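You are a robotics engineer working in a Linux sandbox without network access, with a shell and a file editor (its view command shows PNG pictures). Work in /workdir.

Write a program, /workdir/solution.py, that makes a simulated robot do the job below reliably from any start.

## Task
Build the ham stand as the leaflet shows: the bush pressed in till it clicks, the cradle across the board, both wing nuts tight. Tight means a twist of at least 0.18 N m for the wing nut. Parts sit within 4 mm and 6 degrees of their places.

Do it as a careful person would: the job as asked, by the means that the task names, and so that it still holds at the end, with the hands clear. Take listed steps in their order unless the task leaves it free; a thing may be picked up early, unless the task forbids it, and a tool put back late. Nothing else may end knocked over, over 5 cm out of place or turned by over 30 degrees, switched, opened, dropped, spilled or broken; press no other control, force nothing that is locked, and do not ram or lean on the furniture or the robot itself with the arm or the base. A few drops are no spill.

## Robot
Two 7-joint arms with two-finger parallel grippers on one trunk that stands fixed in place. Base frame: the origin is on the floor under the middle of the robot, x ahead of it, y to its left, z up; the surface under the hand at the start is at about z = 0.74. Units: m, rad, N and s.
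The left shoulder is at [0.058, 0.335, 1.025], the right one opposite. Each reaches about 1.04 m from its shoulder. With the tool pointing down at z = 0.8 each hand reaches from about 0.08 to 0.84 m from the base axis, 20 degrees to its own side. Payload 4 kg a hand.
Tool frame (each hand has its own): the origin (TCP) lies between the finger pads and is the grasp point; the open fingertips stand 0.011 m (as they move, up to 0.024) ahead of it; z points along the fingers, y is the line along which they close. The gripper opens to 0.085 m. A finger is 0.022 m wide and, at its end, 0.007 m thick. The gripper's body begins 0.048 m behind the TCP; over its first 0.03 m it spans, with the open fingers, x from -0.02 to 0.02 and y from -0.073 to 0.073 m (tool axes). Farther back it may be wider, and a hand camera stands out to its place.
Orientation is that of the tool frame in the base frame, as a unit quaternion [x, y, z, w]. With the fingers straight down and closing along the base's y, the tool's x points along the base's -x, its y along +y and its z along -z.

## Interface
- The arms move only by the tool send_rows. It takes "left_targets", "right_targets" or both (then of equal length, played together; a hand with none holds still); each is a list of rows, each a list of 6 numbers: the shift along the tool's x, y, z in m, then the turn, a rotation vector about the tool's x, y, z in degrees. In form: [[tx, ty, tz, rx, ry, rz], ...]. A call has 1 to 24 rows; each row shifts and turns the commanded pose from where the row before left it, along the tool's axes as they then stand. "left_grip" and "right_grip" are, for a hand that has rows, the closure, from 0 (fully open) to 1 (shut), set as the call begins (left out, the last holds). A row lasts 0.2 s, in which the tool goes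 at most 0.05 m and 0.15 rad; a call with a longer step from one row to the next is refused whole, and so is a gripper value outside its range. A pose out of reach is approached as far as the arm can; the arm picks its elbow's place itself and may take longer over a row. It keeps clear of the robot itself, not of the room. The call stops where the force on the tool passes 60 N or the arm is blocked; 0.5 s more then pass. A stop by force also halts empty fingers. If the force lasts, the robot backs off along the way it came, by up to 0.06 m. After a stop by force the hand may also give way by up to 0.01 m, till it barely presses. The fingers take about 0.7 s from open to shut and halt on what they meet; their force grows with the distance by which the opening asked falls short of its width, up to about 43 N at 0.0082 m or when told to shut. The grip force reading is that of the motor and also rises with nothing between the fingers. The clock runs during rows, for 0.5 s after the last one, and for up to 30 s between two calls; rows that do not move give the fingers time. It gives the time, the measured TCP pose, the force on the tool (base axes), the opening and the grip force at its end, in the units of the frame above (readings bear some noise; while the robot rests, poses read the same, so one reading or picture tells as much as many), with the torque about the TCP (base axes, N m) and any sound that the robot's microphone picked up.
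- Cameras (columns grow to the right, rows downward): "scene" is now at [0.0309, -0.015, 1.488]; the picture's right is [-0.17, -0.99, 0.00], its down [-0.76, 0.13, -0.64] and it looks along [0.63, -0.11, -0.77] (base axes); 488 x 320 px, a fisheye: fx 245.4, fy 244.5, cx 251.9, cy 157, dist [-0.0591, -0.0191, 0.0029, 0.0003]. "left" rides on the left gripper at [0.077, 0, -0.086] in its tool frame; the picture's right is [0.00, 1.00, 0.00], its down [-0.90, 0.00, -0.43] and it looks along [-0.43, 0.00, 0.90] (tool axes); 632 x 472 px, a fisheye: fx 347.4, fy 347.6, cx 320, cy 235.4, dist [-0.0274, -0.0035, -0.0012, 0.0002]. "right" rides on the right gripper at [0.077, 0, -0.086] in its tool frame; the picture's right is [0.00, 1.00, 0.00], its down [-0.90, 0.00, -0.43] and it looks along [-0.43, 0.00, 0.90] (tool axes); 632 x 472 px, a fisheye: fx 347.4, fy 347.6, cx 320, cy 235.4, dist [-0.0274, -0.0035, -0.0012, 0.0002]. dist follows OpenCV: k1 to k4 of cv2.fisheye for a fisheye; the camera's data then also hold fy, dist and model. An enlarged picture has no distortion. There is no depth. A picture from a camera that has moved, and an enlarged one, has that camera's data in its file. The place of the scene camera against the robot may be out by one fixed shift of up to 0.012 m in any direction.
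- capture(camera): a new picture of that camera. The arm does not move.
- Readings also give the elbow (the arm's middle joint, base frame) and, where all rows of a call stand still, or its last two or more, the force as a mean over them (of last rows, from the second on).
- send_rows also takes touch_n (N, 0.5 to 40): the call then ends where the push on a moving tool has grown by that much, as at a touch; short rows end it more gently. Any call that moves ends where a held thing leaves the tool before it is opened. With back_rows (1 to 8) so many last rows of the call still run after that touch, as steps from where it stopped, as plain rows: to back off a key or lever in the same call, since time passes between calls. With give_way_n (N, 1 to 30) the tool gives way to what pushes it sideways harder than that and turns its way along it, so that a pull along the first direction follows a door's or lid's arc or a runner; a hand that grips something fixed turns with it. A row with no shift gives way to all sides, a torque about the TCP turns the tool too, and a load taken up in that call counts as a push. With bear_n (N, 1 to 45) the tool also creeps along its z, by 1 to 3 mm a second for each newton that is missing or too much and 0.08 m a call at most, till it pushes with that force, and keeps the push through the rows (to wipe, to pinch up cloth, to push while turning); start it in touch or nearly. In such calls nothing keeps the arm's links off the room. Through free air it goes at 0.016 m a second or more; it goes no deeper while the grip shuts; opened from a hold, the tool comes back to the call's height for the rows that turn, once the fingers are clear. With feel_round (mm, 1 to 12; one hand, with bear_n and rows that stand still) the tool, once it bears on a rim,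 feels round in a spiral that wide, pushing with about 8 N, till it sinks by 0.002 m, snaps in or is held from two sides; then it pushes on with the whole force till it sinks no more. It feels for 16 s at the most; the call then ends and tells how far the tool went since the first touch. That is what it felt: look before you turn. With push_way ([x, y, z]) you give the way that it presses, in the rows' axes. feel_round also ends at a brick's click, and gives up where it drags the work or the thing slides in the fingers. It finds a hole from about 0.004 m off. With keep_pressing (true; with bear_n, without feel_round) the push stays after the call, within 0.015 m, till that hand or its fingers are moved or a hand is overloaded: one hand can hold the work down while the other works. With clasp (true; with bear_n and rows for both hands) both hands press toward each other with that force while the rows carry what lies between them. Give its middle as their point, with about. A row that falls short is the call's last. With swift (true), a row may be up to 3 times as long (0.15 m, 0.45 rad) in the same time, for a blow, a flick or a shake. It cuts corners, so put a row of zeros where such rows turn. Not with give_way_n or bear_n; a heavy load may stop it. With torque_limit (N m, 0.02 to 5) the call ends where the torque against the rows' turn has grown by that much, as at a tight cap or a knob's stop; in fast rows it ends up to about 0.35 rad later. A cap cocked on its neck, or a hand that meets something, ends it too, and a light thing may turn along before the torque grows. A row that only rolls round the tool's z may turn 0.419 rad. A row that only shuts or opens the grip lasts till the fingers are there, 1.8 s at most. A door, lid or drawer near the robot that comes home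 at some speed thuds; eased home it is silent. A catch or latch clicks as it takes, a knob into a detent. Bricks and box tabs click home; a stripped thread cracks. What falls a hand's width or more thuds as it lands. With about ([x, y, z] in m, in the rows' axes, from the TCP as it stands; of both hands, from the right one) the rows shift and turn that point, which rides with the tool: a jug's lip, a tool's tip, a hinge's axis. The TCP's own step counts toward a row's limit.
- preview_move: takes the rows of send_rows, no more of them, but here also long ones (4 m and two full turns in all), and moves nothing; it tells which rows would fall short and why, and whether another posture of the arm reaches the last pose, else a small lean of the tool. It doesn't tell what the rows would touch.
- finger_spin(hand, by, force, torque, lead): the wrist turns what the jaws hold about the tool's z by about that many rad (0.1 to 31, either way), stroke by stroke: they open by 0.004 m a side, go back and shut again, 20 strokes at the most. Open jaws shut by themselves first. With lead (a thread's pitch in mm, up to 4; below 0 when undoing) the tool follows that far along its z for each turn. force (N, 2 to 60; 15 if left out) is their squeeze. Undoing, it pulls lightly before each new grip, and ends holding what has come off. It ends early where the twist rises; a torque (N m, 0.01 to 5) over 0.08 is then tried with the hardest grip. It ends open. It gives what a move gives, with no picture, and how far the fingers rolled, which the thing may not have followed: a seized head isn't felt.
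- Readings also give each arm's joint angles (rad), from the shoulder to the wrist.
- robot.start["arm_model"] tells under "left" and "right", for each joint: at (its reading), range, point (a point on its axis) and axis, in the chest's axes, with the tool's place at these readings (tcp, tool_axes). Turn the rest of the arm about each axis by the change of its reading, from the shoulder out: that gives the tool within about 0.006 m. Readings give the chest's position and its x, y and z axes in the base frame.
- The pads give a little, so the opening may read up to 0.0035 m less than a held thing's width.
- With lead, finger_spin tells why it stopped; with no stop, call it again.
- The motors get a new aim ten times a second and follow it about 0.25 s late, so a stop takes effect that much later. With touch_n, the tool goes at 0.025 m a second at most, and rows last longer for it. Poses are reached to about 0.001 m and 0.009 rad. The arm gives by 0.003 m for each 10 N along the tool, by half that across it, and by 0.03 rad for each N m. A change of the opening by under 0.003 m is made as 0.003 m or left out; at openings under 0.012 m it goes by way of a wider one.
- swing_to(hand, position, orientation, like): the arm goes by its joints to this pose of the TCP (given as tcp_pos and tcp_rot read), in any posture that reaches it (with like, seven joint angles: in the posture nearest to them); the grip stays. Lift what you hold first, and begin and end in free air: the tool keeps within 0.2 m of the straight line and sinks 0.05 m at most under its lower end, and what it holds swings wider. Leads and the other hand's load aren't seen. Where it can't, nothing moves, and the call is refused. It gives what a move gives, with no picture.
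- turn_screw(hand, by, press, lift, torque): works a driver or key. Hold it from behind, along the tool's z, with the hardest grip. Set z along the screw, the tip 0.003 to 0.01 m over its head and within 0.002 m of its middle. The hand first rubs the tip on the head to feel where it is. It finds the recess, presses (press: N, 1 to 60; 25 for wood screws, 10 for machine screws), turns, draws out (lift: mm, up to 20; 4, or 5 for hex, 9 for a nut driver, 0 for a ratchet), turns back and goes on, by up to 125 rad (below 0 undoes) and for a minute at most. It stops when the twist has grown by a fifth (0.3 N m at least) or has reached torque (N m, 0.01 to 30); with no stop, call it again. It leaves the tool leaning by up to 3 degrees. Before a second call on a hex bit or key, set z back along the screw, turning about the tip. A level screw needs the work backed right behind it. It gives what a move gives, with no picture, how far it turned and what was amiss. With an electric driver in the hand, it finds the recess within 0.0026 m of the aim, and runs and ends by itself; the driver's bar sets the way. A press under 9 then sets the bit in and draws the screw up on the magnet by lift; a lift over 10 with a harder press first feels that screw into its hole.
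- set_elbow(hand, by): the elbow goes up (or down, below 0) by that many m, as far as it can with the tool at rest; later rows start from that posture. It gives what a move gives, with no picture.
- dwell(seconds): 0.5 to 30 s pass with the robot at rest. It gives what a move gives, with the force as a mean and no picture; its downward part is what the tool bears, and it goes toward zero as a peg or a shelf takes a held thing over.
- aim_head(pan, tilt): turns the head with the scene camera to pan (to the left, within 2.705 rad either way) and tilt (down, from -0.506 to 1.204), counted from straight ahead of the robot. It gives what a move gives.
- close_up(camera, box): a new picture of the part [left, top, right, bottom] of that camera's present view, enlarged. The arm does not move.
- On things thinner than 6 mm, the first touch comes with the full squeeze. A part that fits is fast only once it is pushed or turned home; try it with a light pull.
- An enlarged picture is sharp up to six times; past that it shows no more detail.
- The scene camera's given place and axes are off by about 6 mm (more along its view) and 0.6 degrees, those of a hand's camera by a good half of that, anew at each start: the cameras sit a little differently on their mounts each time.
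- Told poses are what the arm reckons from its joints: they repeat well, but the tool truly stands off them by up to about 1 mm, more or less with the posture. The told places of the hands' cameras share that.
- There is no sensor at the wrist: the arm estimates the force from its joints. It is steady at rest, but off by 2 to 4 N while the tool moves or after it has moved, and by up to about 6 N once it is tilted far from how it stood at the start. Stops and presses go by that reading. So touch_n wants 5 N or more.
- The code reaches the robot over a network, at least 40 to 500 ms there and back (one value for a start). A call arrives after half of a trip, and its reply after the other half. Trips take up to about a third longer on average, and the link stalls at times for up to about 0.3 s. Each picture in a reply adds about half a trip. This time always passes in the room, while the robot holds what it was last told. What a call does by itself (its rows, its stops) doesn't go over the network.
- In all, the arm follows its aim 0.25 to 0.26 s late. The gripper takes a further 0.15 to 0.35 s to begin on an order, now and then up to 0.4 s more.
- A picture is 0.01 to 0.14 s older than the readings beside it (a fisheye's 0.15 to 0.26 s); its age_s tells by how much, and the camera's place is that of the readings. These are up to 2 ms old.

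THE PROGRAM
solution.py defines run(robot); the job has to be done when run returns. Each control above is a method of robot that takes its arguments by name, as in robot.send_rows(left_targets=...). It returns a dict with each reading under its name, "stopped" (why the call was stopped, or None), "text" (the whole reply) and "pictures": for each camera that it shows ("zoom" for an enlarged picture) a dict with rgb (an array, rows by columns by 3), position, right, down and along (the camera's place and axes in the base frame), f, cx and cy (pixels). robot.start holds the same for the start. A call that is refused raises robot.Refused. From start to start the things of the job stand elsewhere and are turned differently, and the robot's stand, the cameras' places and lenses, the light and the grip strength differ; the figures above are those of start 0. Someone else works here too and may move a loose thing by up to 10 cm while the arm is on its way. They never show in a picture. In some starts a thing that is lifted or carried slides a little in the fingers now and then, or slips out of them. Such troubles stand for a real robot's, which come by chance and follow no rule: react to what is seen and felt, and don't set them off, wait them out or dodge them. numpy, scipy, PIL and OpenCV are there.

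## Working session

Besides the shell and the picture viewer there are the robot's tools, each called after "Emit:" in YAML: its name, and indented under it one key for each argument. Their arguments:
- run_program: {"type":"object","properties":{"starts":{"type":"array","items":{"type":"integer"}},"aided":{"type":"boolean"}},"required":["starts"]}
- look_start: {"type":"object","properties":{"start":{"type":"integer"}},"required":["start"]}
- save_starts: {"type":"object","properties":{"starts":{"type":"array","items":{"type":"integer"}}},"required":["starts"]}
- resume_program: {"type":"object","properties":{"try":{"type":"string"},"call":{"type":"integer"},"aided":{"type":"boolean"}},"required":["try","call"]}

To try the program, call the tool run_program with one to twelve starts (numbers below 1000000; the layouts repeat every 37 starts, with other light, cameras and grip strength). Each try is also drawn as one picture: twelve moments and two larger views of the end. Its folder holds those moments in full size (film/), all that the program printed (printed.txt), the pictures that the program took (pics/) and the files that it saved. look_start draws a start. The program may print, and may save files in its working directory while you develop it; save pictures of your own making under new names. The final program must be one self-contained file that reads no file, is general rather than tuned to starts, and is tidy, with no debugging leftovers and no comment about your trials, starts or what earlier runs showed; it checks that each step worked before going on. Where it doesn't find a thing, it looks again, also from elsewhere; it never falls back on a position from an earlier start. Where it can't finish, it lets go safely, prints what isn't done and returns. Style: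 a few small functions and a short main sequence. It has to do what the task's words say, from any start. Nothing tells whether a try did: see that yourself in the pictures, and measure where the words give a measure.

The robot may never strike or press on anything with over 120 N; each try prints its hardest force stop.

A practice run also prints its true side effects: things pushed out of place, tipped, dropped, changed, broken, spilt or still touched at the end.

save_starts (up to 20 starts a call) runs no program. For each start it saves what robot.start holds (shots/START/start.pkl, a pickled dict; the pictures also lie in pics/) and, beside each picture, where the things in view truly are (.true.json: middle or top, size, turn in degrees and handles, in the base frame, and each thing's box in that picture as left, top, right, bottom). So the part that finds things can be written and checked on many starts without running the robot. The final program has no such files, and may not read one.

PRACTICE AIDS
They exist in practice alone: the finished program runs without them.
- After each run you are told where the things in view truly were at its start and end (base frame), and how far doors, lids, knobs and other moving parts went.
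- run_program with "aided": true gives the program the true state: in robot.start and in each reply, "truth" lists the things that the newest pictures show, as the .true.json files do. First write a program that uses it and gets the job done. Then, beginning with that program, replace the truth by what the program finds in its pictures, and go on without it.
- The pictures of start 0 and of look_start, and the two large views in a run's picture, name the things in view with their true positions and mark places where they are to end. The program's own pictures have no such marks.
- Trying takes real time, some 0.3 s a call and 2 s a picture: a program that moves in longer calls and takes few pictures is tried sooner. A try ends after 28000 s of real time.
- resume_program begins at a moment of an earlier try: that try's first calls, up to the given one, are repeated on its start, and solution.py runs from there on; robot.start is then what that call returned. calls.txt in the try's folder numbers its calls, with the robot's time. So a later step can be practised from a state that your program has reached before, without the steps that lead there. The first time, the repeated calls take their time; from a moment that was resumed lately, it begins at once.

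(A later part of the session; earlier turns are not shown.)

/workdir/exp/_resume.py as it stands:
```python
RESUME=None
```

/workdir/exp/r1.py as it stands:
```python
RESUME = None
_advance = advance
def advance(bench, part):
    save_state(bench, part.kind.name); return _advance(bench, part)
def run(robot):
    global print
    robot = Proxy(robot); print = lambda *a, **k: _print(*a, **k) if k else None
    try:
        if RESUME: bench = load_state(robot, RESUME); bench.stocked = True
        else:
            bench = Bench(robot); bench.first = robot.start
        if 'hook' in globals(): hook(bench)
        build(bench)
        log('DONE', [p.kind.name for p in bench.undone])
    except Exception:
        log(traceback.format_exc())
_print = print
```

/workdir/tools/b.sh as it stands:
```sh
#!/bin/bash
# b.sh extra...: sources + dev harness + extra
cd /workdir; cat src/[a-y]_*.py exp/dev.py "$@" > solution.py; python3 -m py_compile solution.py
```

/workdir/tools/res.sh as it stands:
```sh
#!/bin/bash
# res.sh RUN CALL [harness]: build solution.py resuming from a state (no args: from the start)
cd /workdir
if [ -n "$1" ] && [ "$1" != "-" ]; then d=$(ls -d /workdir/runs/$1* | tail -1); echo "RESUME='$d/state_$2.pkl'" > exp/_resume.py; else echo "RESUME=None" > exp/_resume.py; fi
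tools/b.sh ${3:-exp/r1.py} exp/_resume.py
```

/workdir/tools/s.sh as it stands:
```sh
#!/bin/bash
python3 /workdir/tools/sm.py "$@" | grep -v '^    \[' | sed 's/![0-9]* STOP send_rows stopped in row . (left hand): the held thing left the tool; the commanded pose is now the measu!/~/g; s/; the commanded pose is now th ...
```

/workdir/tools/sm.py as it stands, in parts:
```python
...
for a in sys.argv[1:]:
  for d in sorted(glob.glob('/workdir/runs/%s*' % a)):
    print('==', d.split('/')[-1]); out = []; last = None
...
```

Emit:
run_program:
  starts: [20,21,22]

```text
start 20: the program ran to its end; ended at 1716 s after 957 calls; force stops 0; side effects: none; picture: runs/042_start20/film.png
truly, at the start (base frame, m): ham stand board middle [0.625, -0.03, 0.753], turned -90.0 degrees; upright middle [0.567, 0.374, 0.752], turned -88.0 degrees; spacer sleeve middle [0.509, 0.223, 0.759], turned -88.0 degrees; upright middle [0.571, 0.288, 0.752], turned -88.0 degrees; spacer sleeve middle [0.638, 0.229, 0.759], turned -88.0 degrees; brace panel middle [0.552, -0.318, 0.758], turned 130.0 degrees; hoof saddle middle [0.671, -0.298, 0.757], turned -88.0 degrees; clamp bar middle [0.674, -0.366, 0.756], turned -88.0 degrees; hip cradle middle [0.705, -0.423, 0.782], turned 75.0 degrees; drip dish middle [0.556, -0.426, 0.754], turned 2.0 degrees; wing nut middle [0.468, -0.303, 0.754], turned -88.0 degrees; wing nut middle [0.441, -0.337, 0.751], turned -87.0 degrees; swivel bush middle [0.473, -0.441, 0.755], turned -88.0 degrees; green spares tray middle [0.588, -0.367, 0.751], turned -88.0 degrees; green parts tray middle [0.575, 0.31, 0.746], turned -88.0 degrees
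truly, at the end (base frame, m): ham stand board middle [0.625, -0.03, 0.753], turned -90.0 degrees; upright middle [0.667, 0.105, 0.867], turned -90.0 degrees; spacer sleeve middle [0.67, 0.105, 0.948], turned -23.0 degrees; upright middle [0.583, 0.104, 0.867], turned 89.0 degrees; spacer sleeve middle [0.58, 0.104, 0.948], turned -22.0 degrees; brace panel middle [0.625, 0.105, 0.876], turned 90.0 degrees; hoof saddle middle [0.625, 0.105, 0.92], turned -89.0 degrees; clamp bar middle [0.625, 0.105, 0.967], turned -89.0 degrees; hip cradle middle [0.625, -0.155, 0.797], turned 90.0 degrees; drip dish middle [0.626, -0.02, 0.771], turned 90.0 degrees; wing nut middle [0.67, 0.105, 0.981], turned 110.0 degrees; wing nut middle [0.581, 0.105, 0.981], turned 86.0 degrees; swivel bush middle [0.625, -0.155, 0.765], turned -84.0 degrees; green spares tray middle [0.589, -0.367, 0.751], turned -88.0 degrees; green parts tray middle [0.575, 0.31, 0.746], turned -88.0 degrees
Setback: the upright slipped.
Setback: the sleeve slipped.
Setback: the wing nut is not tight.
The ham stand is built.

start 21: the program ran to its end; ended at 1065 s after 559 calls; force stops 0; side effects: ham sleeve1 is still touched; picture: runs/042_start21/film.png
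truly, at the start (base frame, m): ham stand board middle [0.675, 0.17, 0.753], turned -90.0 degrees; upright middle [0.613, 0.556, 0.752], turned -91.0 degrees; spacer sleeve middle [0.547, 0.408, 0.759], turned -91.0 degrees; upright middle [0.613, 0.47, 0.752], turned -91.0 degrees; spacer sleeve middle [0.677, 0.407, 0.759], turned -91.0 degrees; brace panel middle [0.59, -0.115, 0.758], turned 108.0 degrees; hoof saddle middle [0.71, -0.099, 0.757], turned -90.0 degrees; clamp bar middle [0.71, -0.167, 0.756], turned -90.0 degrees; hip cradle middle [0.71, -0.233, 0.783], turned -90.0 degrees; drip dish middle [0.59, -0.223, 0.754], turned 0.0 degrees; wing nut middle [0.51, -0.122, 0.751], turned -65.0 degrees; wing nut middle [0.483, -0.193, 0.751], turned -121.0 degrees; swivel bush middle [0.499, -0.263, 0.755], turned 44.0 degrees; green spares tray middle [0.625, -0.165, 0.751], turned -90.0 degrees
truly, at the end (base frame, m): ham stand board middle [0.675, 0.17, 0.753], turned -90.0 degrees; upright middle [0.717, 0.305, 0.867], turned -89.0 degrees; spacer sleeve middle [0.547, 0.408, 0.759], turned -91.0 degrees; upright middle [0.633, 0.304, 0.867], turned 90.0 degrees; spacer sleeve middle [0.746, 0.215, 1.174], turned 51.0 degrees; brace panel middle [0.59, -0.115, 0.758], turned -109.0 degrees; hoof saddle middle [0.71, -0.099, 0.757], turned -90.0 degrees; clamp bar middle [0.71, -0.167, 0.756], turned -90.0 degrees; hip cradle middle [0.675, 0.045, 0.797], turned -90.0 degrees; drip dish middle [0.675, 0.179, 0.771], turned 89.0 degrees; wing nut middle [0.511, -0.124, 0.751], turned -65.0 degrees; wing nut middle [0.482, -0.195, 0.751], turned -121.0 degrees; swivel bush middle [0.675, 0.045, 0.765], turned -176.0 degrees; ham stand leaflet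 middle [0.993, 0.208, 0.873], turned -85.0 degrees
Setback: the fingers missed the brace.
Setback: the fingers missed the brace.
Setback: the left arm was held up.
Setback: the left arm was held up.
Setback: the left arm was held up.
Setback: the left arm was held up.
Setback: the left arm was held up.
Setback: the left arm was held up.
Setback: the left arm was held up.
Setback: the left arm was held up.
Setback: the left arm was held up.
Setback: the left arm was held up.
Setback: the left arm was held up.
Setback: the left arm was held up.
Setback: the left arm was held up.
Not done: brace, saddle, sleeve, sleeve, bar, wing nut, wing nut.

start 22: the program ran to its end; ended at 2305 s after 1070 calls; force stops 0; side effects: none; picture: runs/042_start22/film.png
truly, at the start (base frame, m): ham stand board middle [0.725, 0.02, 0.753], turned -90.0 degrees; upright middle [0.657, 0.424, 0.752], turned -88.0 degrees; spacer sleeve middle [0.598, 0.273, 0.759], turned -88.0 degrees; upright middle [0.66, 0.338, 0.752], turned -88.0 degrees; spacer sleeve middle [0.728, 0.278, 0.759], turned -88.0 degrees; brace panel middle [0.644, -0.256, 0.758], turned 122.0 degrees; hoof saddle middle [0.765, -0.244, 0.757], turned -92.0 degrees; clamp bar middle [0.763, -0.312, 0.756], turned -92.0 degrees; hip cradle middle [0.787, -0.371, 0.782], turned -98.0 degrees; drip dish middle [0.641, -0.364, 0.754], turned -2.0 degrees; wing nut middle [0.562, -0.236, 0.754], turned -92.0 degrees; wing nut middle [0.536, -0.31, 0.751], turned -93.0 degrees; swivel bush middle [0.558, -0.374, 0.755], turned -92.0 degrees; green spares tray middle [0.678, -0.307, 0.751], turned -92.0 degrees; green parts tray middle [0.664, 0.36, 0.746], turned -88.0 degrees
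truly, at the end (base frame, m): ham stand board middle [0.725, 0.02, 0.753], turned -90.0 degrees; upright middle [0.683, 0.154, 0.867], turned 89.0 degrees; spacer sleeve middle [0.77, 0.155, 0.948], turned -12.0 degrees; upright middle [0.767, 0.155, 0.867], turned -90.0 degrees; spacer sleeve middle [0.68, 0.154, 0.948], turned -21.0 degrees; brace panel middle [0.725, 0.155, 0.876], turned 90.0 degrees; hoof saddle middle [0.725, 0.155, 0.92], turned -89.0 degrees; clamp bar middle [0.725, 0.155, 0.967], turned -89.0 degrees; hip cradle middle [0.725, -0.105, 0.797], turned -90.0 degrees; drip dish middle [0.725, 0.03, 0.771], turned 90.0 degrees; wing nut middle [0.769, 0.155, 0.981], turned -92.0 degrees; wing nut middle [0.68, 0.155, 0.981], turned 142.0 degrees; swivel bush middle [0.725, -0.105, 0.765], turned 22.0 degrees; green parts tray middle [0.664, 0.36, 0.746], turned -88.0 degrees; green spares tray middle [0.678, -0.308, 0.751], turned -91.0 degrees
Setback: the dish slipped.
Setback: the wing nut is not where it was.
The ham stand is built.
```

View /workdir/runs/042_start21/film.png

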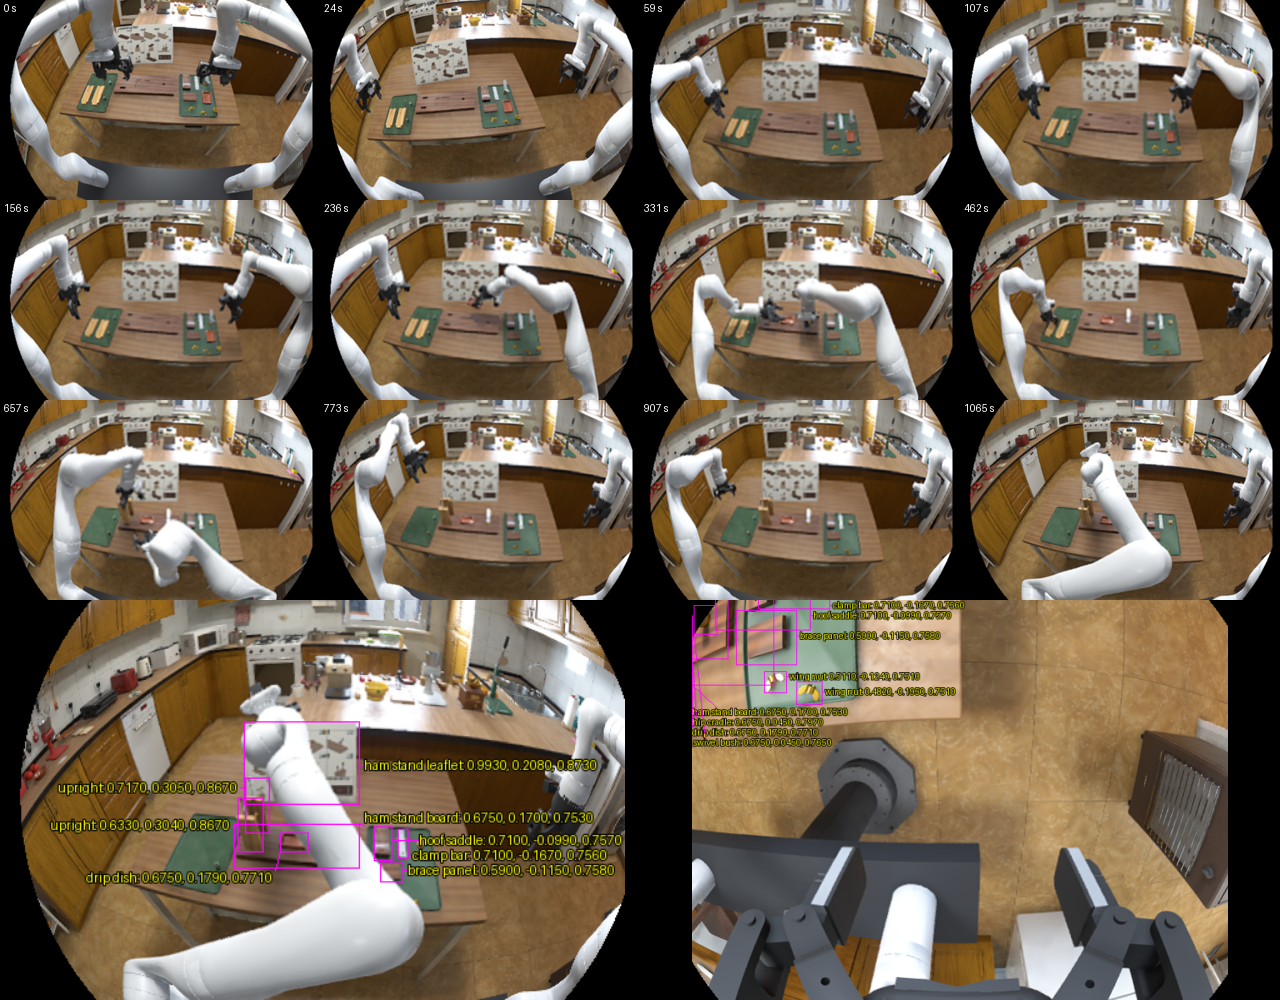

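```bash
cd /workdir; awk 'NR>=330' runs/042_start21/calls.txt | awk '{printf "%s:%s:%s ", $1,int($2),substr($4,1,6)}' | fold -w 220; echo; ls runs/042_start21 runs/042_start21/film; ls runs/042_start21/pics | grep png | tail -50 | tr '\n' ' '
```

```text
330:623:dwell 331:623:close_ 332:625:send_r 333:626:dwell 334:626:close_ 335:629:send_r 336:631:send_r 337:633:send_r 338:634:send_r 339:640:swing_ 340:641:send_r 341:642:dwell 342:642:close_ 343:646:swing_ 344:654:swing
_ 345:656:send_r 346:657:dwell 347:657:close_ 348:659:send_r 349:660:dwell 350:660:close_ 351:663:send_r 352:664:send_r 353:666:send_r 354:666:send_r 355:668:send_r 356:669:send_r 357:671:send_r 358:672:send_r 359:673:dw
ell 360:673:close_ 361:675:send_r 362:676:dwell 363:676:close_ 364:679:send_r 365:686:send_r 366:692:swing_ 367:696:swing_ 368:697:send_r 369:706:swing_ 370:708:send_r 371:709:send_r 372:710:dwell 373:710:close_ 374:711:
send_r 375:713:dwell 376:713:close_ 377:718:send_r 378:721:swing_ 379:722:send_r 380:725:send_r 381:726:send_r 382:728:send_r 383:729:send_r 384:732:send_r 385:734:send_r 386:738:swing_ 387:739:send_r 388:740:dwell 389:7
40:close_ 390:742:send_r 391:743:dwell 392:743:close_ 393:753:swing_ 394:754:dwell 395:754:close_ 396:758:dwell 397:758:close_ 398:759:send_r 399:760:dwell 400:760:close_ 401:772:swing_ 402:775:send_r 403:776:send_r 404:
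777:dwell 405:777:close_ 406:778:send_r 407:779:dwell 408:779:close_ 409:786:send_r 410:796:swing_ 411:797:send_r 412:798:send_r 413:799:dwell 414:799:close_ 415:800:send_r 416:802:dwell 417:802:close_ 418:805:send_r 419
:807:send_r 420:810:send_r 421:811:send_r 422:812:send_r 423:815:send_r 424:816:send_r 425:819:swing_ 426:820:send_r 427:821:dwell 428:822:close_ 429:823:send_r 430:825:dwell 431:825:close_ 432:830:swing_ 433:832:dwell 4
34:832:close_ 435:838:dwell 436:838:close_ 437:840:dwell 438:840:close_ 439:842:dwell 440:843:close_ 441:851:swing_ 442:852:send_r 443:853:dwell 444:853:close_ 445:858:dwell 446:859:close_ 447:860:send_r 448:861:dwell 44
9:861:close_ 450:865:dwell 451:865:close_ 452:868:send_r 453:869:dwell 454:869:close_ 455:871:dwell 456:871:close_ 457:873:send_r 458:874:dwell 459:874:close_ 460:879:send_r 461:880:dwell 462:880:close_ 463:883:dwell 464
:883:close_ 465:886:send_r 466:887:dwell 467:887:close_ 468:890:dwell 469:890:close_ 470:893:send_r 471:894:dwell 472:895:close_ 473:898:dwell 474:898:close_ 475:900:send_r 476:901:dwell 477:901:close_ 478:907:swing_ 479
:908:dwell 480:908:close_ 481:911:dwell 482:911:close_ 483:914:dwell 484:914:close_ 485:916:dwell 486:916:close_ 487:920:send_r 488:921:dwell 489:921:close_ 490:926:dwell 491:926:close_ 492:928:send_r 493:929:dwell 494:9
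29:close_ 495:936:send_r 496:944:swing_ 497:946:send_r 498:947:send_r 499:948:dwell 500:948:close_ 501:949:send_r 502:950:dwell 503:951:close_ 504:972:send_r 505:983:swing_ 506:985:send_r 507:986:send_r 508:987:dwell 509
:987:close_ 510:988:send_r 511:989:dwell 512:990:close_ 513:1006:send_r 514:1013:send_r 515:1015:send_r 516:1019:swing_ 517:1020:send_r 518:1021:dwell 519:1021:close_ 520:1022:send_r 521:1024:dwell 522:1024:close_ 523:10
25:send_r 524:1028:send_r 525:1030:send_r 526:1031:send_r 527:1033:send_r 528:1038:send_r 529:1040:send_r 530:1041:send_r 531:1042:send_r 532:1043:send_r 533:1044:send_r 534:1045:send_r 535:1046:send_r 536:1047:send_r 53
7:1048:send_r 538:1049:send_r 539:1050:send_r 540:1051:send_r 541:1052:send_r 542:1053:send_r 543:1054:send_r 544:1055:send_r 545:1056:send_r 546:1057:send_r 547:1057:send_r 548:1059:send_r 549:1059:send_r 550:1061:send_
r 551:1061:send_r 552:1062:send_r 553:1063:send_r 554:1064:send_r 
runs/042_start21:
calls.txt
film
film.png
pics
printed.txt
solution.py

runs/042_start21/film:
00_0s.png
01_24s.png
02_59s.png
03_107s.png
04_156s.png
05_236s.png
06_331s.png
07_462s.png
08_657s.png
09_773s.png
10_907s.png
11_1065s.png
379_zoom.png 387_zoom.png 393_zoom.png 396_zoom.png 406_zoom.png 409_zoom.png 420_zoom.png 423_zoom.png 437_zoom.png 440_zoom.png 443_zoom.png 445_zoom.png 448_zoom.png 454_zoom.png 457_zoom.png 463_zoom.png 466_zoom.png 478_zoom.png 481_zoom.png 484_zoom.png 486_zoom.png 488_zoom.png 490_zoom.png 494_zoom.png 497_zoom.png 500_zoom.png 502_zoom.png 505_zoom.png 507_zoom.png 510_zoom.png 513_zoom.png 515_zoom.png 518_zoom.png 520_zoom.png 523_zoom.png 525_zoom.png 528_zoom.png 532_zoom.png 534_zoom.png 536_zoom.png 538_zoom.png 541_zoom.png 543_zoom.png 546_zoom.png 552_zoom.png 555_zoom.png 562_zoom.png 565_zoom.png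 573_zoom.png 577_zoom.png 
```

```bash
cd /workdir && cat > tools/pics.py <<'EOF'
"""dev: contact sheet of a run's zoom pictures. pics.py RUN FROM TO [cols] [size]"""
import sys,glob,cv2,numpy as np,os
d=sorted(glob.glob('/workdir/runs/%s*'%sys.argv[1]))[-1]; a,b=int(sys.argv[2]),int(sys.argv[3]); cols=int(sys.argv[4]) if len(sys.argv)>4 else 7; S=int(sys.argv[5]) if len(sys.argv)>5 else 220
fs=[f for f in sorted(glob.glob(d+'/pics/*_zoom.png'),key=lambda f:int(os.path.basename(f).split('_')[0])) if a<=int(os.path.basename(f).split('_')[0])<=b]
M=np.zeros((S*((len(fs)+cols-1)//cols),S*cols,3),np.uint8)
for k,f in enumerate(fs):
    i=cv2.resize(cv2.imread(f),(S,S),interpolation=cv2.INTER_AREA); cv2.putText(i,os.path.basename(f).split('_')[0],(3,16),0,0.55,(0,255,255),2)
    M[k//cols*S:k//cols*S+S,k%cols*S:k%cols*S+S]=i
cv2.imwrite('/workdir/view/a.png',M)
EOF
python3 tools/pics.py 042_start21 385 600; tools/res.sh
```

```text
(no output)
```

View /workdir/view/a.png

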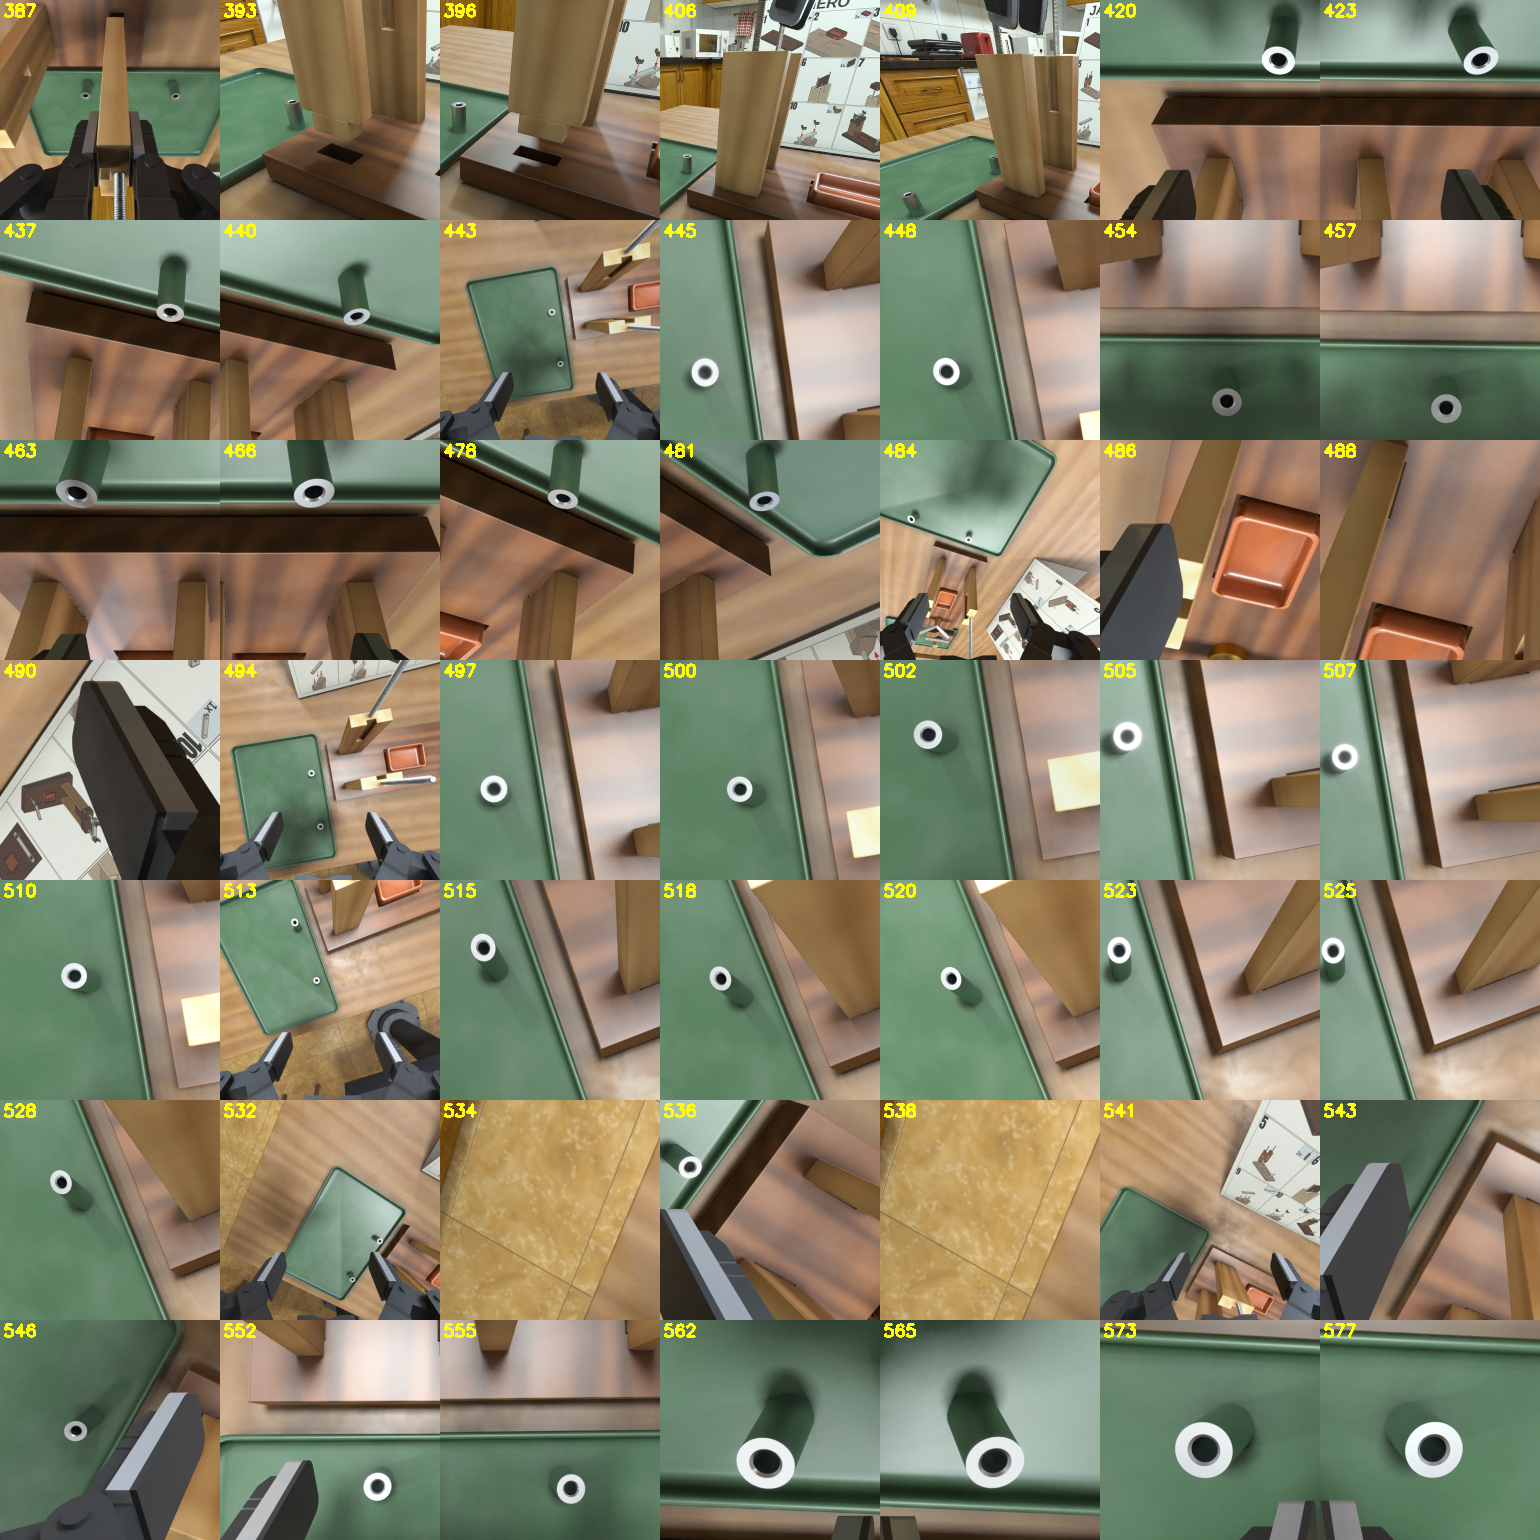

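Emit:
run_program:
  starts: [21,20]
  aided: true

```text
start 21: the program ran to its end; ended at 2265 s after 1183 calls; force stops 0; side effects: none; picture: runs/043_start21/film.png
truly, at the start (base frame, m): ham stand board middle [0.675, 0.17, 0.753], turned -90.0 degrees; upright middle [0.613, 0.556, 0.752], turned -91.0 degrees; spacer sleeve middle [0.547, 0.408, 0.759], turned -91.0 degrees; upright middle [0.613, 0.47, 0.752], turned -91.0 degrees; spacer sleeve middle [0.677, 0.407, 0.759], turned -91.0 degrees; brace panel middle [0.59, -0.115, 0.758], turned 108.0 degrees; hoof saddle middle [0.71, -0.099, 0.757], turned -90.0 degrees; clamp bar middle [0.71, -0.167, 0.756], turned -90.0 degrees; hip cradle middle [0.71, -0.233, 0.783], turned -90.0 degrees; drip dish middle [0.59, -0.223, 0.754], turned 0.0 degrees; wing nut middle [0.51, -0.122, 0.751], turned -65.0 degrees; wing nut middle [0.483, -0.193, 0.751], turned -121.0 degrees; swivel bush middle [0.499, -0.263, 0.755], turned 44.0 degrees; green spares tray middle [0.625, -0.165, 0.751], turned -90.0 degrees
truly, at the end (base frame, m): ham stand board middle [0.675, 0.17, 0.753], turned -90.0 degrees; upright middle [0.717, 0.305, 0.867], turned -91.0 degrees; spacer sleeve middle [0.72, 0.306, 0.948], turned 4.0 degrees; upright middle [0.633, 0.305, 0.867], turned 89.0 degrees; brace panel middle [0.675, 0.305, 0.876], turned 90.0 degrees; hoof saddle middle [0.675, 0.305, 0.92], turned -89.0 degrees; clamp bar middle [0.675, 0.305, 0.967], turned -89.0 degrees; hip cradle middle [0.675, 0.044, 0.797], turned -90.0 degrees; drip dish middle [0.675, 0.179, 0.771], turned 89.0 degrees; wing nut middle [0.631, 0.305, 0.981], turned 148.0 degrees; wing nut middle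 [0.72, 0.305, 0.981], turned -9.0 degrees; swivel bush middle [0.675, 0.045, 0.765], turned -175.0 degrees; green parts tray middle [0.618, 0.492, 0.746], turned -91.0 degrees

start 20: the program ran to its end; ended at 1842 s after 946 calls; force stops 0; side effects: none; picture: runs/043_start20/film.png
truly, at the start (base frame, m): ham stand board middle [0.625, -0.03, 0.753], turned -90.0 degrees; upright middle [0.567, 0.374, 0.752], turned -88.0 degrees; spacer sleeve middle [0.509, 0.223, 0.759], turned -88.0 degrees; upright middle [0.571, 0.288, 0.752], turned -88.0 degrees; spacer sleeve middle [0.638, 0.229, 0.759], turned -88.0 degrees; brace panel middle [0.552, -0.318, 0.758], turned 130.0 degrees; hoof saddle middle [0.671, -0.298, 0.757], turned -88.0 degrees; clamp bar middle [0.674, -0.366, 0.756], turned -88.0 degrees; hip cradle middle [0.705, -0.423, 0.782], turned 75.0 degrees; drip dish middle [0.556, -0.426, 0.754], turned 2.0 degrees; wing nut middle [0.468, -0.303, 0.754], turned -88.0 degrees; wing nut middle [0.441, -0.337, 0.751], turned -87.0 degrees; swivel bush middle [0.473, -0.441, 0.755], turned -88.0 degrees; green spares tray middle [0.588, -0.367, 0.751], turned -88.0 degrees; green parts tray middle [0.575, 0.31, 0.746], turned -88.0 degrees
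truly, at the end (base frame, m): ham stand board middle [0.625, -0.03, 0.753], turned -90.0 degrees; upright middle [0.667, 0.105, 0.867], turned -90.0 degrees; spacer sleeve middle [0.67, 0.105, 0.948], turned 172.0 degrees; upright middle [0.583, 0.105, 0.867], turned 89.0 degrees; spacer sleeve middle [0.581, 0.104, 0.948], turned 122.0 degrees; brace panel middle [0.625, 0.105, 0.876], turned 90.0 degrees; hoof saddle middle [0.625, 0.105, 0.92], turned -89.0 degrees; clamp bar middle [0.625, 0.105, 0.967], turned -89.0 degrees; hip cradle middle [0.625, -0.155, 0.797], turned 90.0 degrees; drip dish middle [0.625, -0.02, 0.771], turned 89.0 degrees; wing nut middle [0.67, 0.105, 0.981], turned 111.0 degrees; wing nut middle [0.581, 0.105, 0.981], turned 125.0 degrees; swivel bush middle [0.625, -0.155, 0.765], turned -88.0 degrees; green spares tray middle [0.589, -0.367, 0.751], turned -88.0 degrees; green parts tray middle [0.575, 0.31, 0.746], turned -88.0 degrees
```

```bash
cd /workdir && tools/s.sh 043 | cut -c1-260
```

```text
== 043_start20

 107/172s dish <r w56 seat c1 t0>0> p z-0.15
 142/237s bush <r w30 seat c3 t0>0> p z1.39
 176/290s bush heard: snap'] press15
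 183/309s cradle <r w22 seat c1 t0>0> v073:load0.97(-2,0,-7|0,-1,0) p z0.15
 217/356s upright <l w56 seat c5 t0>90> v081:load0.86(-1,-0,-6|0,-1,0) p z0.64
 257/429s upright <l w56 STOP c12 t15>75>
 280/483s upright <r w16 seat c3 t45>45> p z0.53
 319/546s brace <r w79 STOP c14 t15>75> arc
 343/595s brace <l w12 seat c2 t0>0> p z-0.51
 385/670s saddle <r w50 seat c4 t15>15> arc arc p z-0.81
 426/741s sleeve <l w15 seat c3 t15>15> p z0.06
 468/818s sleeve <l w15 seat c2 t0>0> arc p z0.23
 506/890s bar <r w22 seat c2 t15>15> p z-0.41
 545/953s wing nut <r w37 seat c4 t30>30> p z0.35
 585/1016s wing nutssssssssssssTT ~ gap1.49
 688/1220s wing nut <r w37 seat c8 t0>90>
 697/1237s wing nut <r w37 seat c10 t0>90> heard: thud'] !713 STOP swing_to stopped (right hand): the held thing left the tool! !713 TROUBLE the wing nut slipped!
 731/1334s wing nut <l w15 seat cinf t61>180> !737 TROUBLE no hand gets at the wing nut!
 747/1390s wing nut <l w15 seat cinf t59>180> !752 TROUBLE no hand gets at the wing nut! arc
 761/1440s wing nut <l w15 seat cinf t58>180> !767 TROUBLE no hand gets at the wing nut!
 778/1504s wing nut <l w37 seat c9 t0>90> arc p z0.58
 819/1606s wing nutssssssssssssTT ~ gap0.65 !940 DONE []! | last 940 1842  ['700', '502'] cpu 344
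== 043_start21

 106/205s dish <r w56 seat c5 t30>30> arc P P p z0.13
 152/282s bush <r w30 seat c4 t15>15> p z1.87
 189/350s bush press15 press25 heard: snap'] press35
 198/372s cradle <r w22 seat c1 t15>15> p z-0.03
 236/436s upright <l w56 STOP c12 t0>90>
 259/488s upright <l w56 seat c3 t45>45> p z0.35
 300/558s upright <l w56 STOP c13 t15>75> arc
 324/612s upright <l w16 seat c3 t15>15> p z0.98
 365/688s brace <l w12 seat c2 t15>0> !378 TROUBLE the brace is not where it was!
 398/754s brace <l w12 seat c3 t0>0> !407 TROUBLE the brace is not where it was!
 435/818s brace <l w12 seat cinf t90>180> <l w15 STOP c1 t0>0>
 457/878s brace <l w12 seat cinf t90>180> !464 TROUBLE no hand gets at the brace!
 482/941s brace <l w79 STOP c11 t21>30> !490 TROUBLE the brace is not where it was!
 618/1167s brace <r w79 STOP c12 t30>60> arc arc
 639/1212s brace <l w12 seat c2 t0>0> p z-0.05
 679/1278s saddle <l w50 seat c4 t15>15> p z-0.57
 716/1338s sleeve <l w15 seat c1 t15>15> p z-0.12
 757/1412s sleeve <l w15 seat c2 t0>0> p z-0.49
 793/1476s bar <l w22 seat c4 t30>30> p z0.3
 830/1531s wing nut <r w11 STOP c19 t30>30> arc
 854/1590s wing nut <l w37 seat c6 t15>75>
 863/1605s wing nut <l w37 seat c7 t0>90> arc p z0.12
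 901/1691s wing nutssssssssssssT ~T ~ gap0.40
 1006/1910s wing nut <r w37 seat c5 t0>90>
 1015/1928s wing nut <r w37 seat c6 t0>90> arc arc p z0.45
 1053/2018s wing nutssssssssssssTT gap1.01 !1175 DONE []! | last 1175 2264  ['741', '575'] cpu 417
```

```bash
cd /workdir && grep "brace" runs/043_start21/log.txt | sed 's/\(\.[0-9][0-9]\)[0-9]*/\1/g; s/  */ /g; s/\[ /[/g; s/ \]/]/g' | cut -c1-130 | head -90; echo; grep -h "cand brace" -A3 runs/0[34]*/log.txt | grep -c ground
```

```text
[43 66s] worth brace 0.68 [684.72 382.25 749.85]
[45 80s] v023 measure brace match 0.89 moved [-2.38 -1.48 -0.58] [-12.42 3.89 -1.51] at [680.3 374.6 750.1]
[45 80s] cand brace 0.88 0.41 [682.3 381.04 778.27]
[48 84s] v024 measure brace match 0.75 moved [-7.83 -3.74 -5.28] [-1.69 -2.38 1.32] at [673.8 370. 744.9]
[48 84s] v025 measure brace match 0.79 moved [0.1 -3.81 -7.76] [-12.33 -2.07 2.25] at [683.6 371.1 742.2]
[365 688s] STATE brace ['703', '560'] cpu 168
[365 688s] plan brace left 12 282 True 1.89 14.72 0.00
[378 714s] v119 measure brace match 0.48 moved [1.21 -5.67 5.73] [14.66 -1.33 0.14] at [675.7 371.6 749.7]
[378 714s] v120 measure brace match 0.48 moved [1.21 -5.67 5.73] [0. 0. 0.15] at [675.7 371.6 749.7]
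[378 714s] TROUBLE the brace is not where it was
[386 731s] v121 measure brace match 0.48 moved [-4.43 -0.59 10.2] [14.66 -1.32 0.24] at [670. 376.7 754.2]
[386 731s] v122 measure brace match 0.48 moved [-4.43 -0.59 10.2] [0. 0. 0.25] at [670. 376.7 754.2]
[389 740s] worth brace 0.73 [723.94 154.15 749.01]
[389 740s] worth brace 0.69 [709.11 186.17 768.82]
[391 746s] v123 measure brace match 0.55 moved [-2.37 13.47 14.65] [0.25 -2.22 4.04] at [707.9 199.7 783.4]
[391 746s] cand brace 0.54 1.0 [707.86 199.73 812.45]
[391 746s] worth brace 0.68 [639.5 199.32 770.69]
[393 748s] v124 measure brace match 0.44 moved [1.68 2.86 10.04] [-0.04 1.37 -6.86] at [640.5 202.1 780.7]
[393 748s] cand brace 0.44 0.95 [640.49 202.11 809.72]
[393 748s] worth brace 0.66 [720.49 178.4 769.69]
[395 750s] v125 measure brace match 0.80 moved [7.22 3.47 -3.16] [-9.56 -0.86 6.1] at [728.4 177.1 766.9]
[395 750s] cand brace 0.79 0.62 [727.89 181.65 795.52]
[398 754s] v126 measure brace match 0.68 moved [7.31 4.51 0.22] [9.13 0.62 -4.38] at [735.2 186.2 766.7]
[398 754s] STATE brace ['703', '574'] cpu 188
[398 754s] plan brace left 12 282 True 2.55 0.00 0.00
[407 772s] v127 measure brace match 0.25 moved [6.09 -3.02 0.] [0. -0. -4.39] at [741.3 183.1 766.7]
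[407 772s] TROUBLE the brace is not where it was
[415 788s] v128 measure brace match 0.37 moved [14.65 0.36 3.4] [-4.31 -8.38 -7.84] at [753.9 184.1 770.5]
[418 796s] worth brace 0.64 [921.55 261.92 770.38]
[420 800s] v129 measure brace match 0.91 moved [15.21 1.16 -16.77] [-0.17 -1.3 -0.55] at [937. 263.1 753.5]
[420 800s] cand brace 0.90 0.19 [939.6 234.22 753.46]
[420 800s] worth brace 0.61 [693.13 182.32 746.51]
[420 800s] worth brace 0.59 [929.08 263.2 757.47]
[422 802s] v130 measure brace match 0.80 moved [-10.74 -4.03 31.64] [0.35 1.27 -0.26] at [918.5 259.2 789.3]
[422 802s] cand brace 0.79 0.51 [921. 230.3 789.34]
[425 805s] v131 measure brace match 0.83 moved [15.41 2.09 -29.69] [-0. 0. -0.11] at [933.9 261.3 759.7]
[425 805s] worth brace 0.59 [936.86 89.95 747.16]
[427 807s] v132 measure brace match 0.64 moved [-0.96 17.96 5.46] [0.59 0.08 5.49] at [935.9 108.2 752.6]
[427 807s] cand brace 0.64 0.55 [935.88 108.22 781.62]
[427 807s] worth brace 0.59 [782.37 417.5 768.35]
[430 811s] worth brace 0.70 [671.64 341.15 744.46]
[430 811s] worth brace 0.61 [695.64 186.96 746.18]
[430 811s] worth brace 0.60 [669.83 303.32 774.5]
[432 815s] v133 measure brace match 0.84 moved [-0.77 -0.07 1.79] [0.1 1.24 1.77] at [669.9 303.2 776.3]
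[432 815s] cand brace 0.83 0.76 [670.23 332.23 776.25]
[435 818s] v134 measure brace match 0.67 moved [0.17 -3.2 -4.36] [-0. 0. -0.09] at [670.1 300. 771.9]
[435 818s] STATE brace ['703', '599'] cpu 205
[435 818s] plan brace left 12 0 True inf 90.00 180.00
[457 878s] STATE brace ['741', '586'] cpu 226
[457 878s] plan brace left 12 0 True inf 90.00 180.00
[464 906s] TROUBLE no hand gets at the brace
[472 922s] v137 measure brace match 0.56 moved [8. -4.36 0.57] [-0. 0.01 0.79] at [639.5 273.2 772.5]
[477 935s] worth brace 0.86 [611.95 309.71 766.73]
[479 938s] v138 measure brace match 0.90 moved [-0.28 0.33 -0.07] [0.1 -0.47 -0.01] at [611.9 310.1 766.7]
[479 938s] cand brace 0.89 1.0 [611.93 310.09 795.66]
[482 941s] v139 measure brace match 0.72 moved [-1.84 0.23 -1.85] [-0.48 8.9 -0.05] at [605.6 310.1 765.2]
[482 941s] STATE brace ['741', '589'] cpu 242
[482 941s] plan brace left 79 727 False 11.13 21.06 30.00
[490 959s] v140 measure brace match 0.40 moved [-2.76 4.38 1.94] [0.46 -8.95 -0.21] at [607.3 314.7 766.7]
[490 959s] TROUBLE the brace is not where it was
[499 976s] v141 measure brace match 0.38 moved [-5.46 -7.56 2.59] [0.47 -8.94 -0.08] at [604.6 302.8 767.4]
[503 993s] worth brace 0.73 [674.32 303.6 744.2]
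[503 993s] worth brace 0.68 [626.23 314.36 741.44]
[503 993s] worth brace 0.65 [642.03 356.99 768.29]
[505 996s] v142 measure brace match 0.77 moved [5.08 1.5 -3.02] [0.52 -0.09 0.02] at [647.1 358.8 765.3]
[505 996s] cand brace 0.76 0.95 [647.15 358.75 794.28]
[508 999s] v143 measure brace match 0.53 moved [-8.18 -1.19 5.74] [-0. 0. 0.15] at [639. 357.6 771.]
[508 999s] worth brace 0.65 [647.35 360.15 745.78]
[510 1002s] v144 measure brace match 0.78 moved [-2.11 12.24 36.51] [0.46 -0.17 -0.06] at [645.3 372.6 782.3]
[510 1002s] cand brace 0.77 0.99 [645.32 372.62 811.29]
[513 1006s] v145 measure brace match 0.50 moved [-1.04 0.06 6.17] [0. 0. -0.05] at [644.3 372.7 788.5]
[513 1006s] worth brace 0.62 [673.81 367.68 745.85]
[515 1009s] v146 measure brace match 0.91 moved [5.24 -18.5 20.67] [-3.95 -0.33 -0.24] at [679.2 347.2 766.4]
[515 1009s] cand brace 0.90 0.75 [679.23 347.18 795.45]
[518 1013s] v147 measure brace match 0.52 moved [7.92 5.77 -13.92] [0. 0. 1.71] at [687.1 353. 752.5]
[518 1013s] worth brace 0.61 [393.48 163.4 774.75]
[522 1028s] worth brace 0.69 [382.89 406.06 747.99]
[524 1031s] v148 measure brace match 0.74 moved [-1.27 -1.02 -2.35] [0.65 1.35 0.9] at [382.1 405. 745.3]
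[524 1031s] cand brace 0.74 0.95 [382.08 434.04 745.32]
[527 1034s] v149 measure brace match 0.48 moved [-0.03 -0.01 0.03] [-0. -0.01 -0.02] at [382. 405. 745.4]
[527 1034s] worth brace 0.68 [345.56 365.45 749.64]
[529 1037s] v150 measure brace match 0.23 moved [-6.37 -0.23 -4.02] [-0.05 0.25 1.57] at [339.2 364.4 745.8]
[529 1037s] cand brace 0.22 0.89 [368.18 365.56 745.75]
[529 1037s] worth brace 0.66 [383.23 404.65 748.95]
[531 1040s] v151 measure brace match 0.33 moved [-1.65 -7.77 -3.17] [-0.06 0.99 -0.79] at [382. 396.9 745.8]
[531 1040s] cand brace 0.32 0.89 [381.95 367.88 745.75]
[531 1040s] worth brace 0.65 [593.76 183.72 769.44]
[535 1047s] worth brace 0.83 [854.96 464.62 767.44]
[535 1047s] worth brace 0.83 [844.85 450.97 769.22]
[535 1047s] worth brace 0.82 [856.62 467.38 750.64]

50
```

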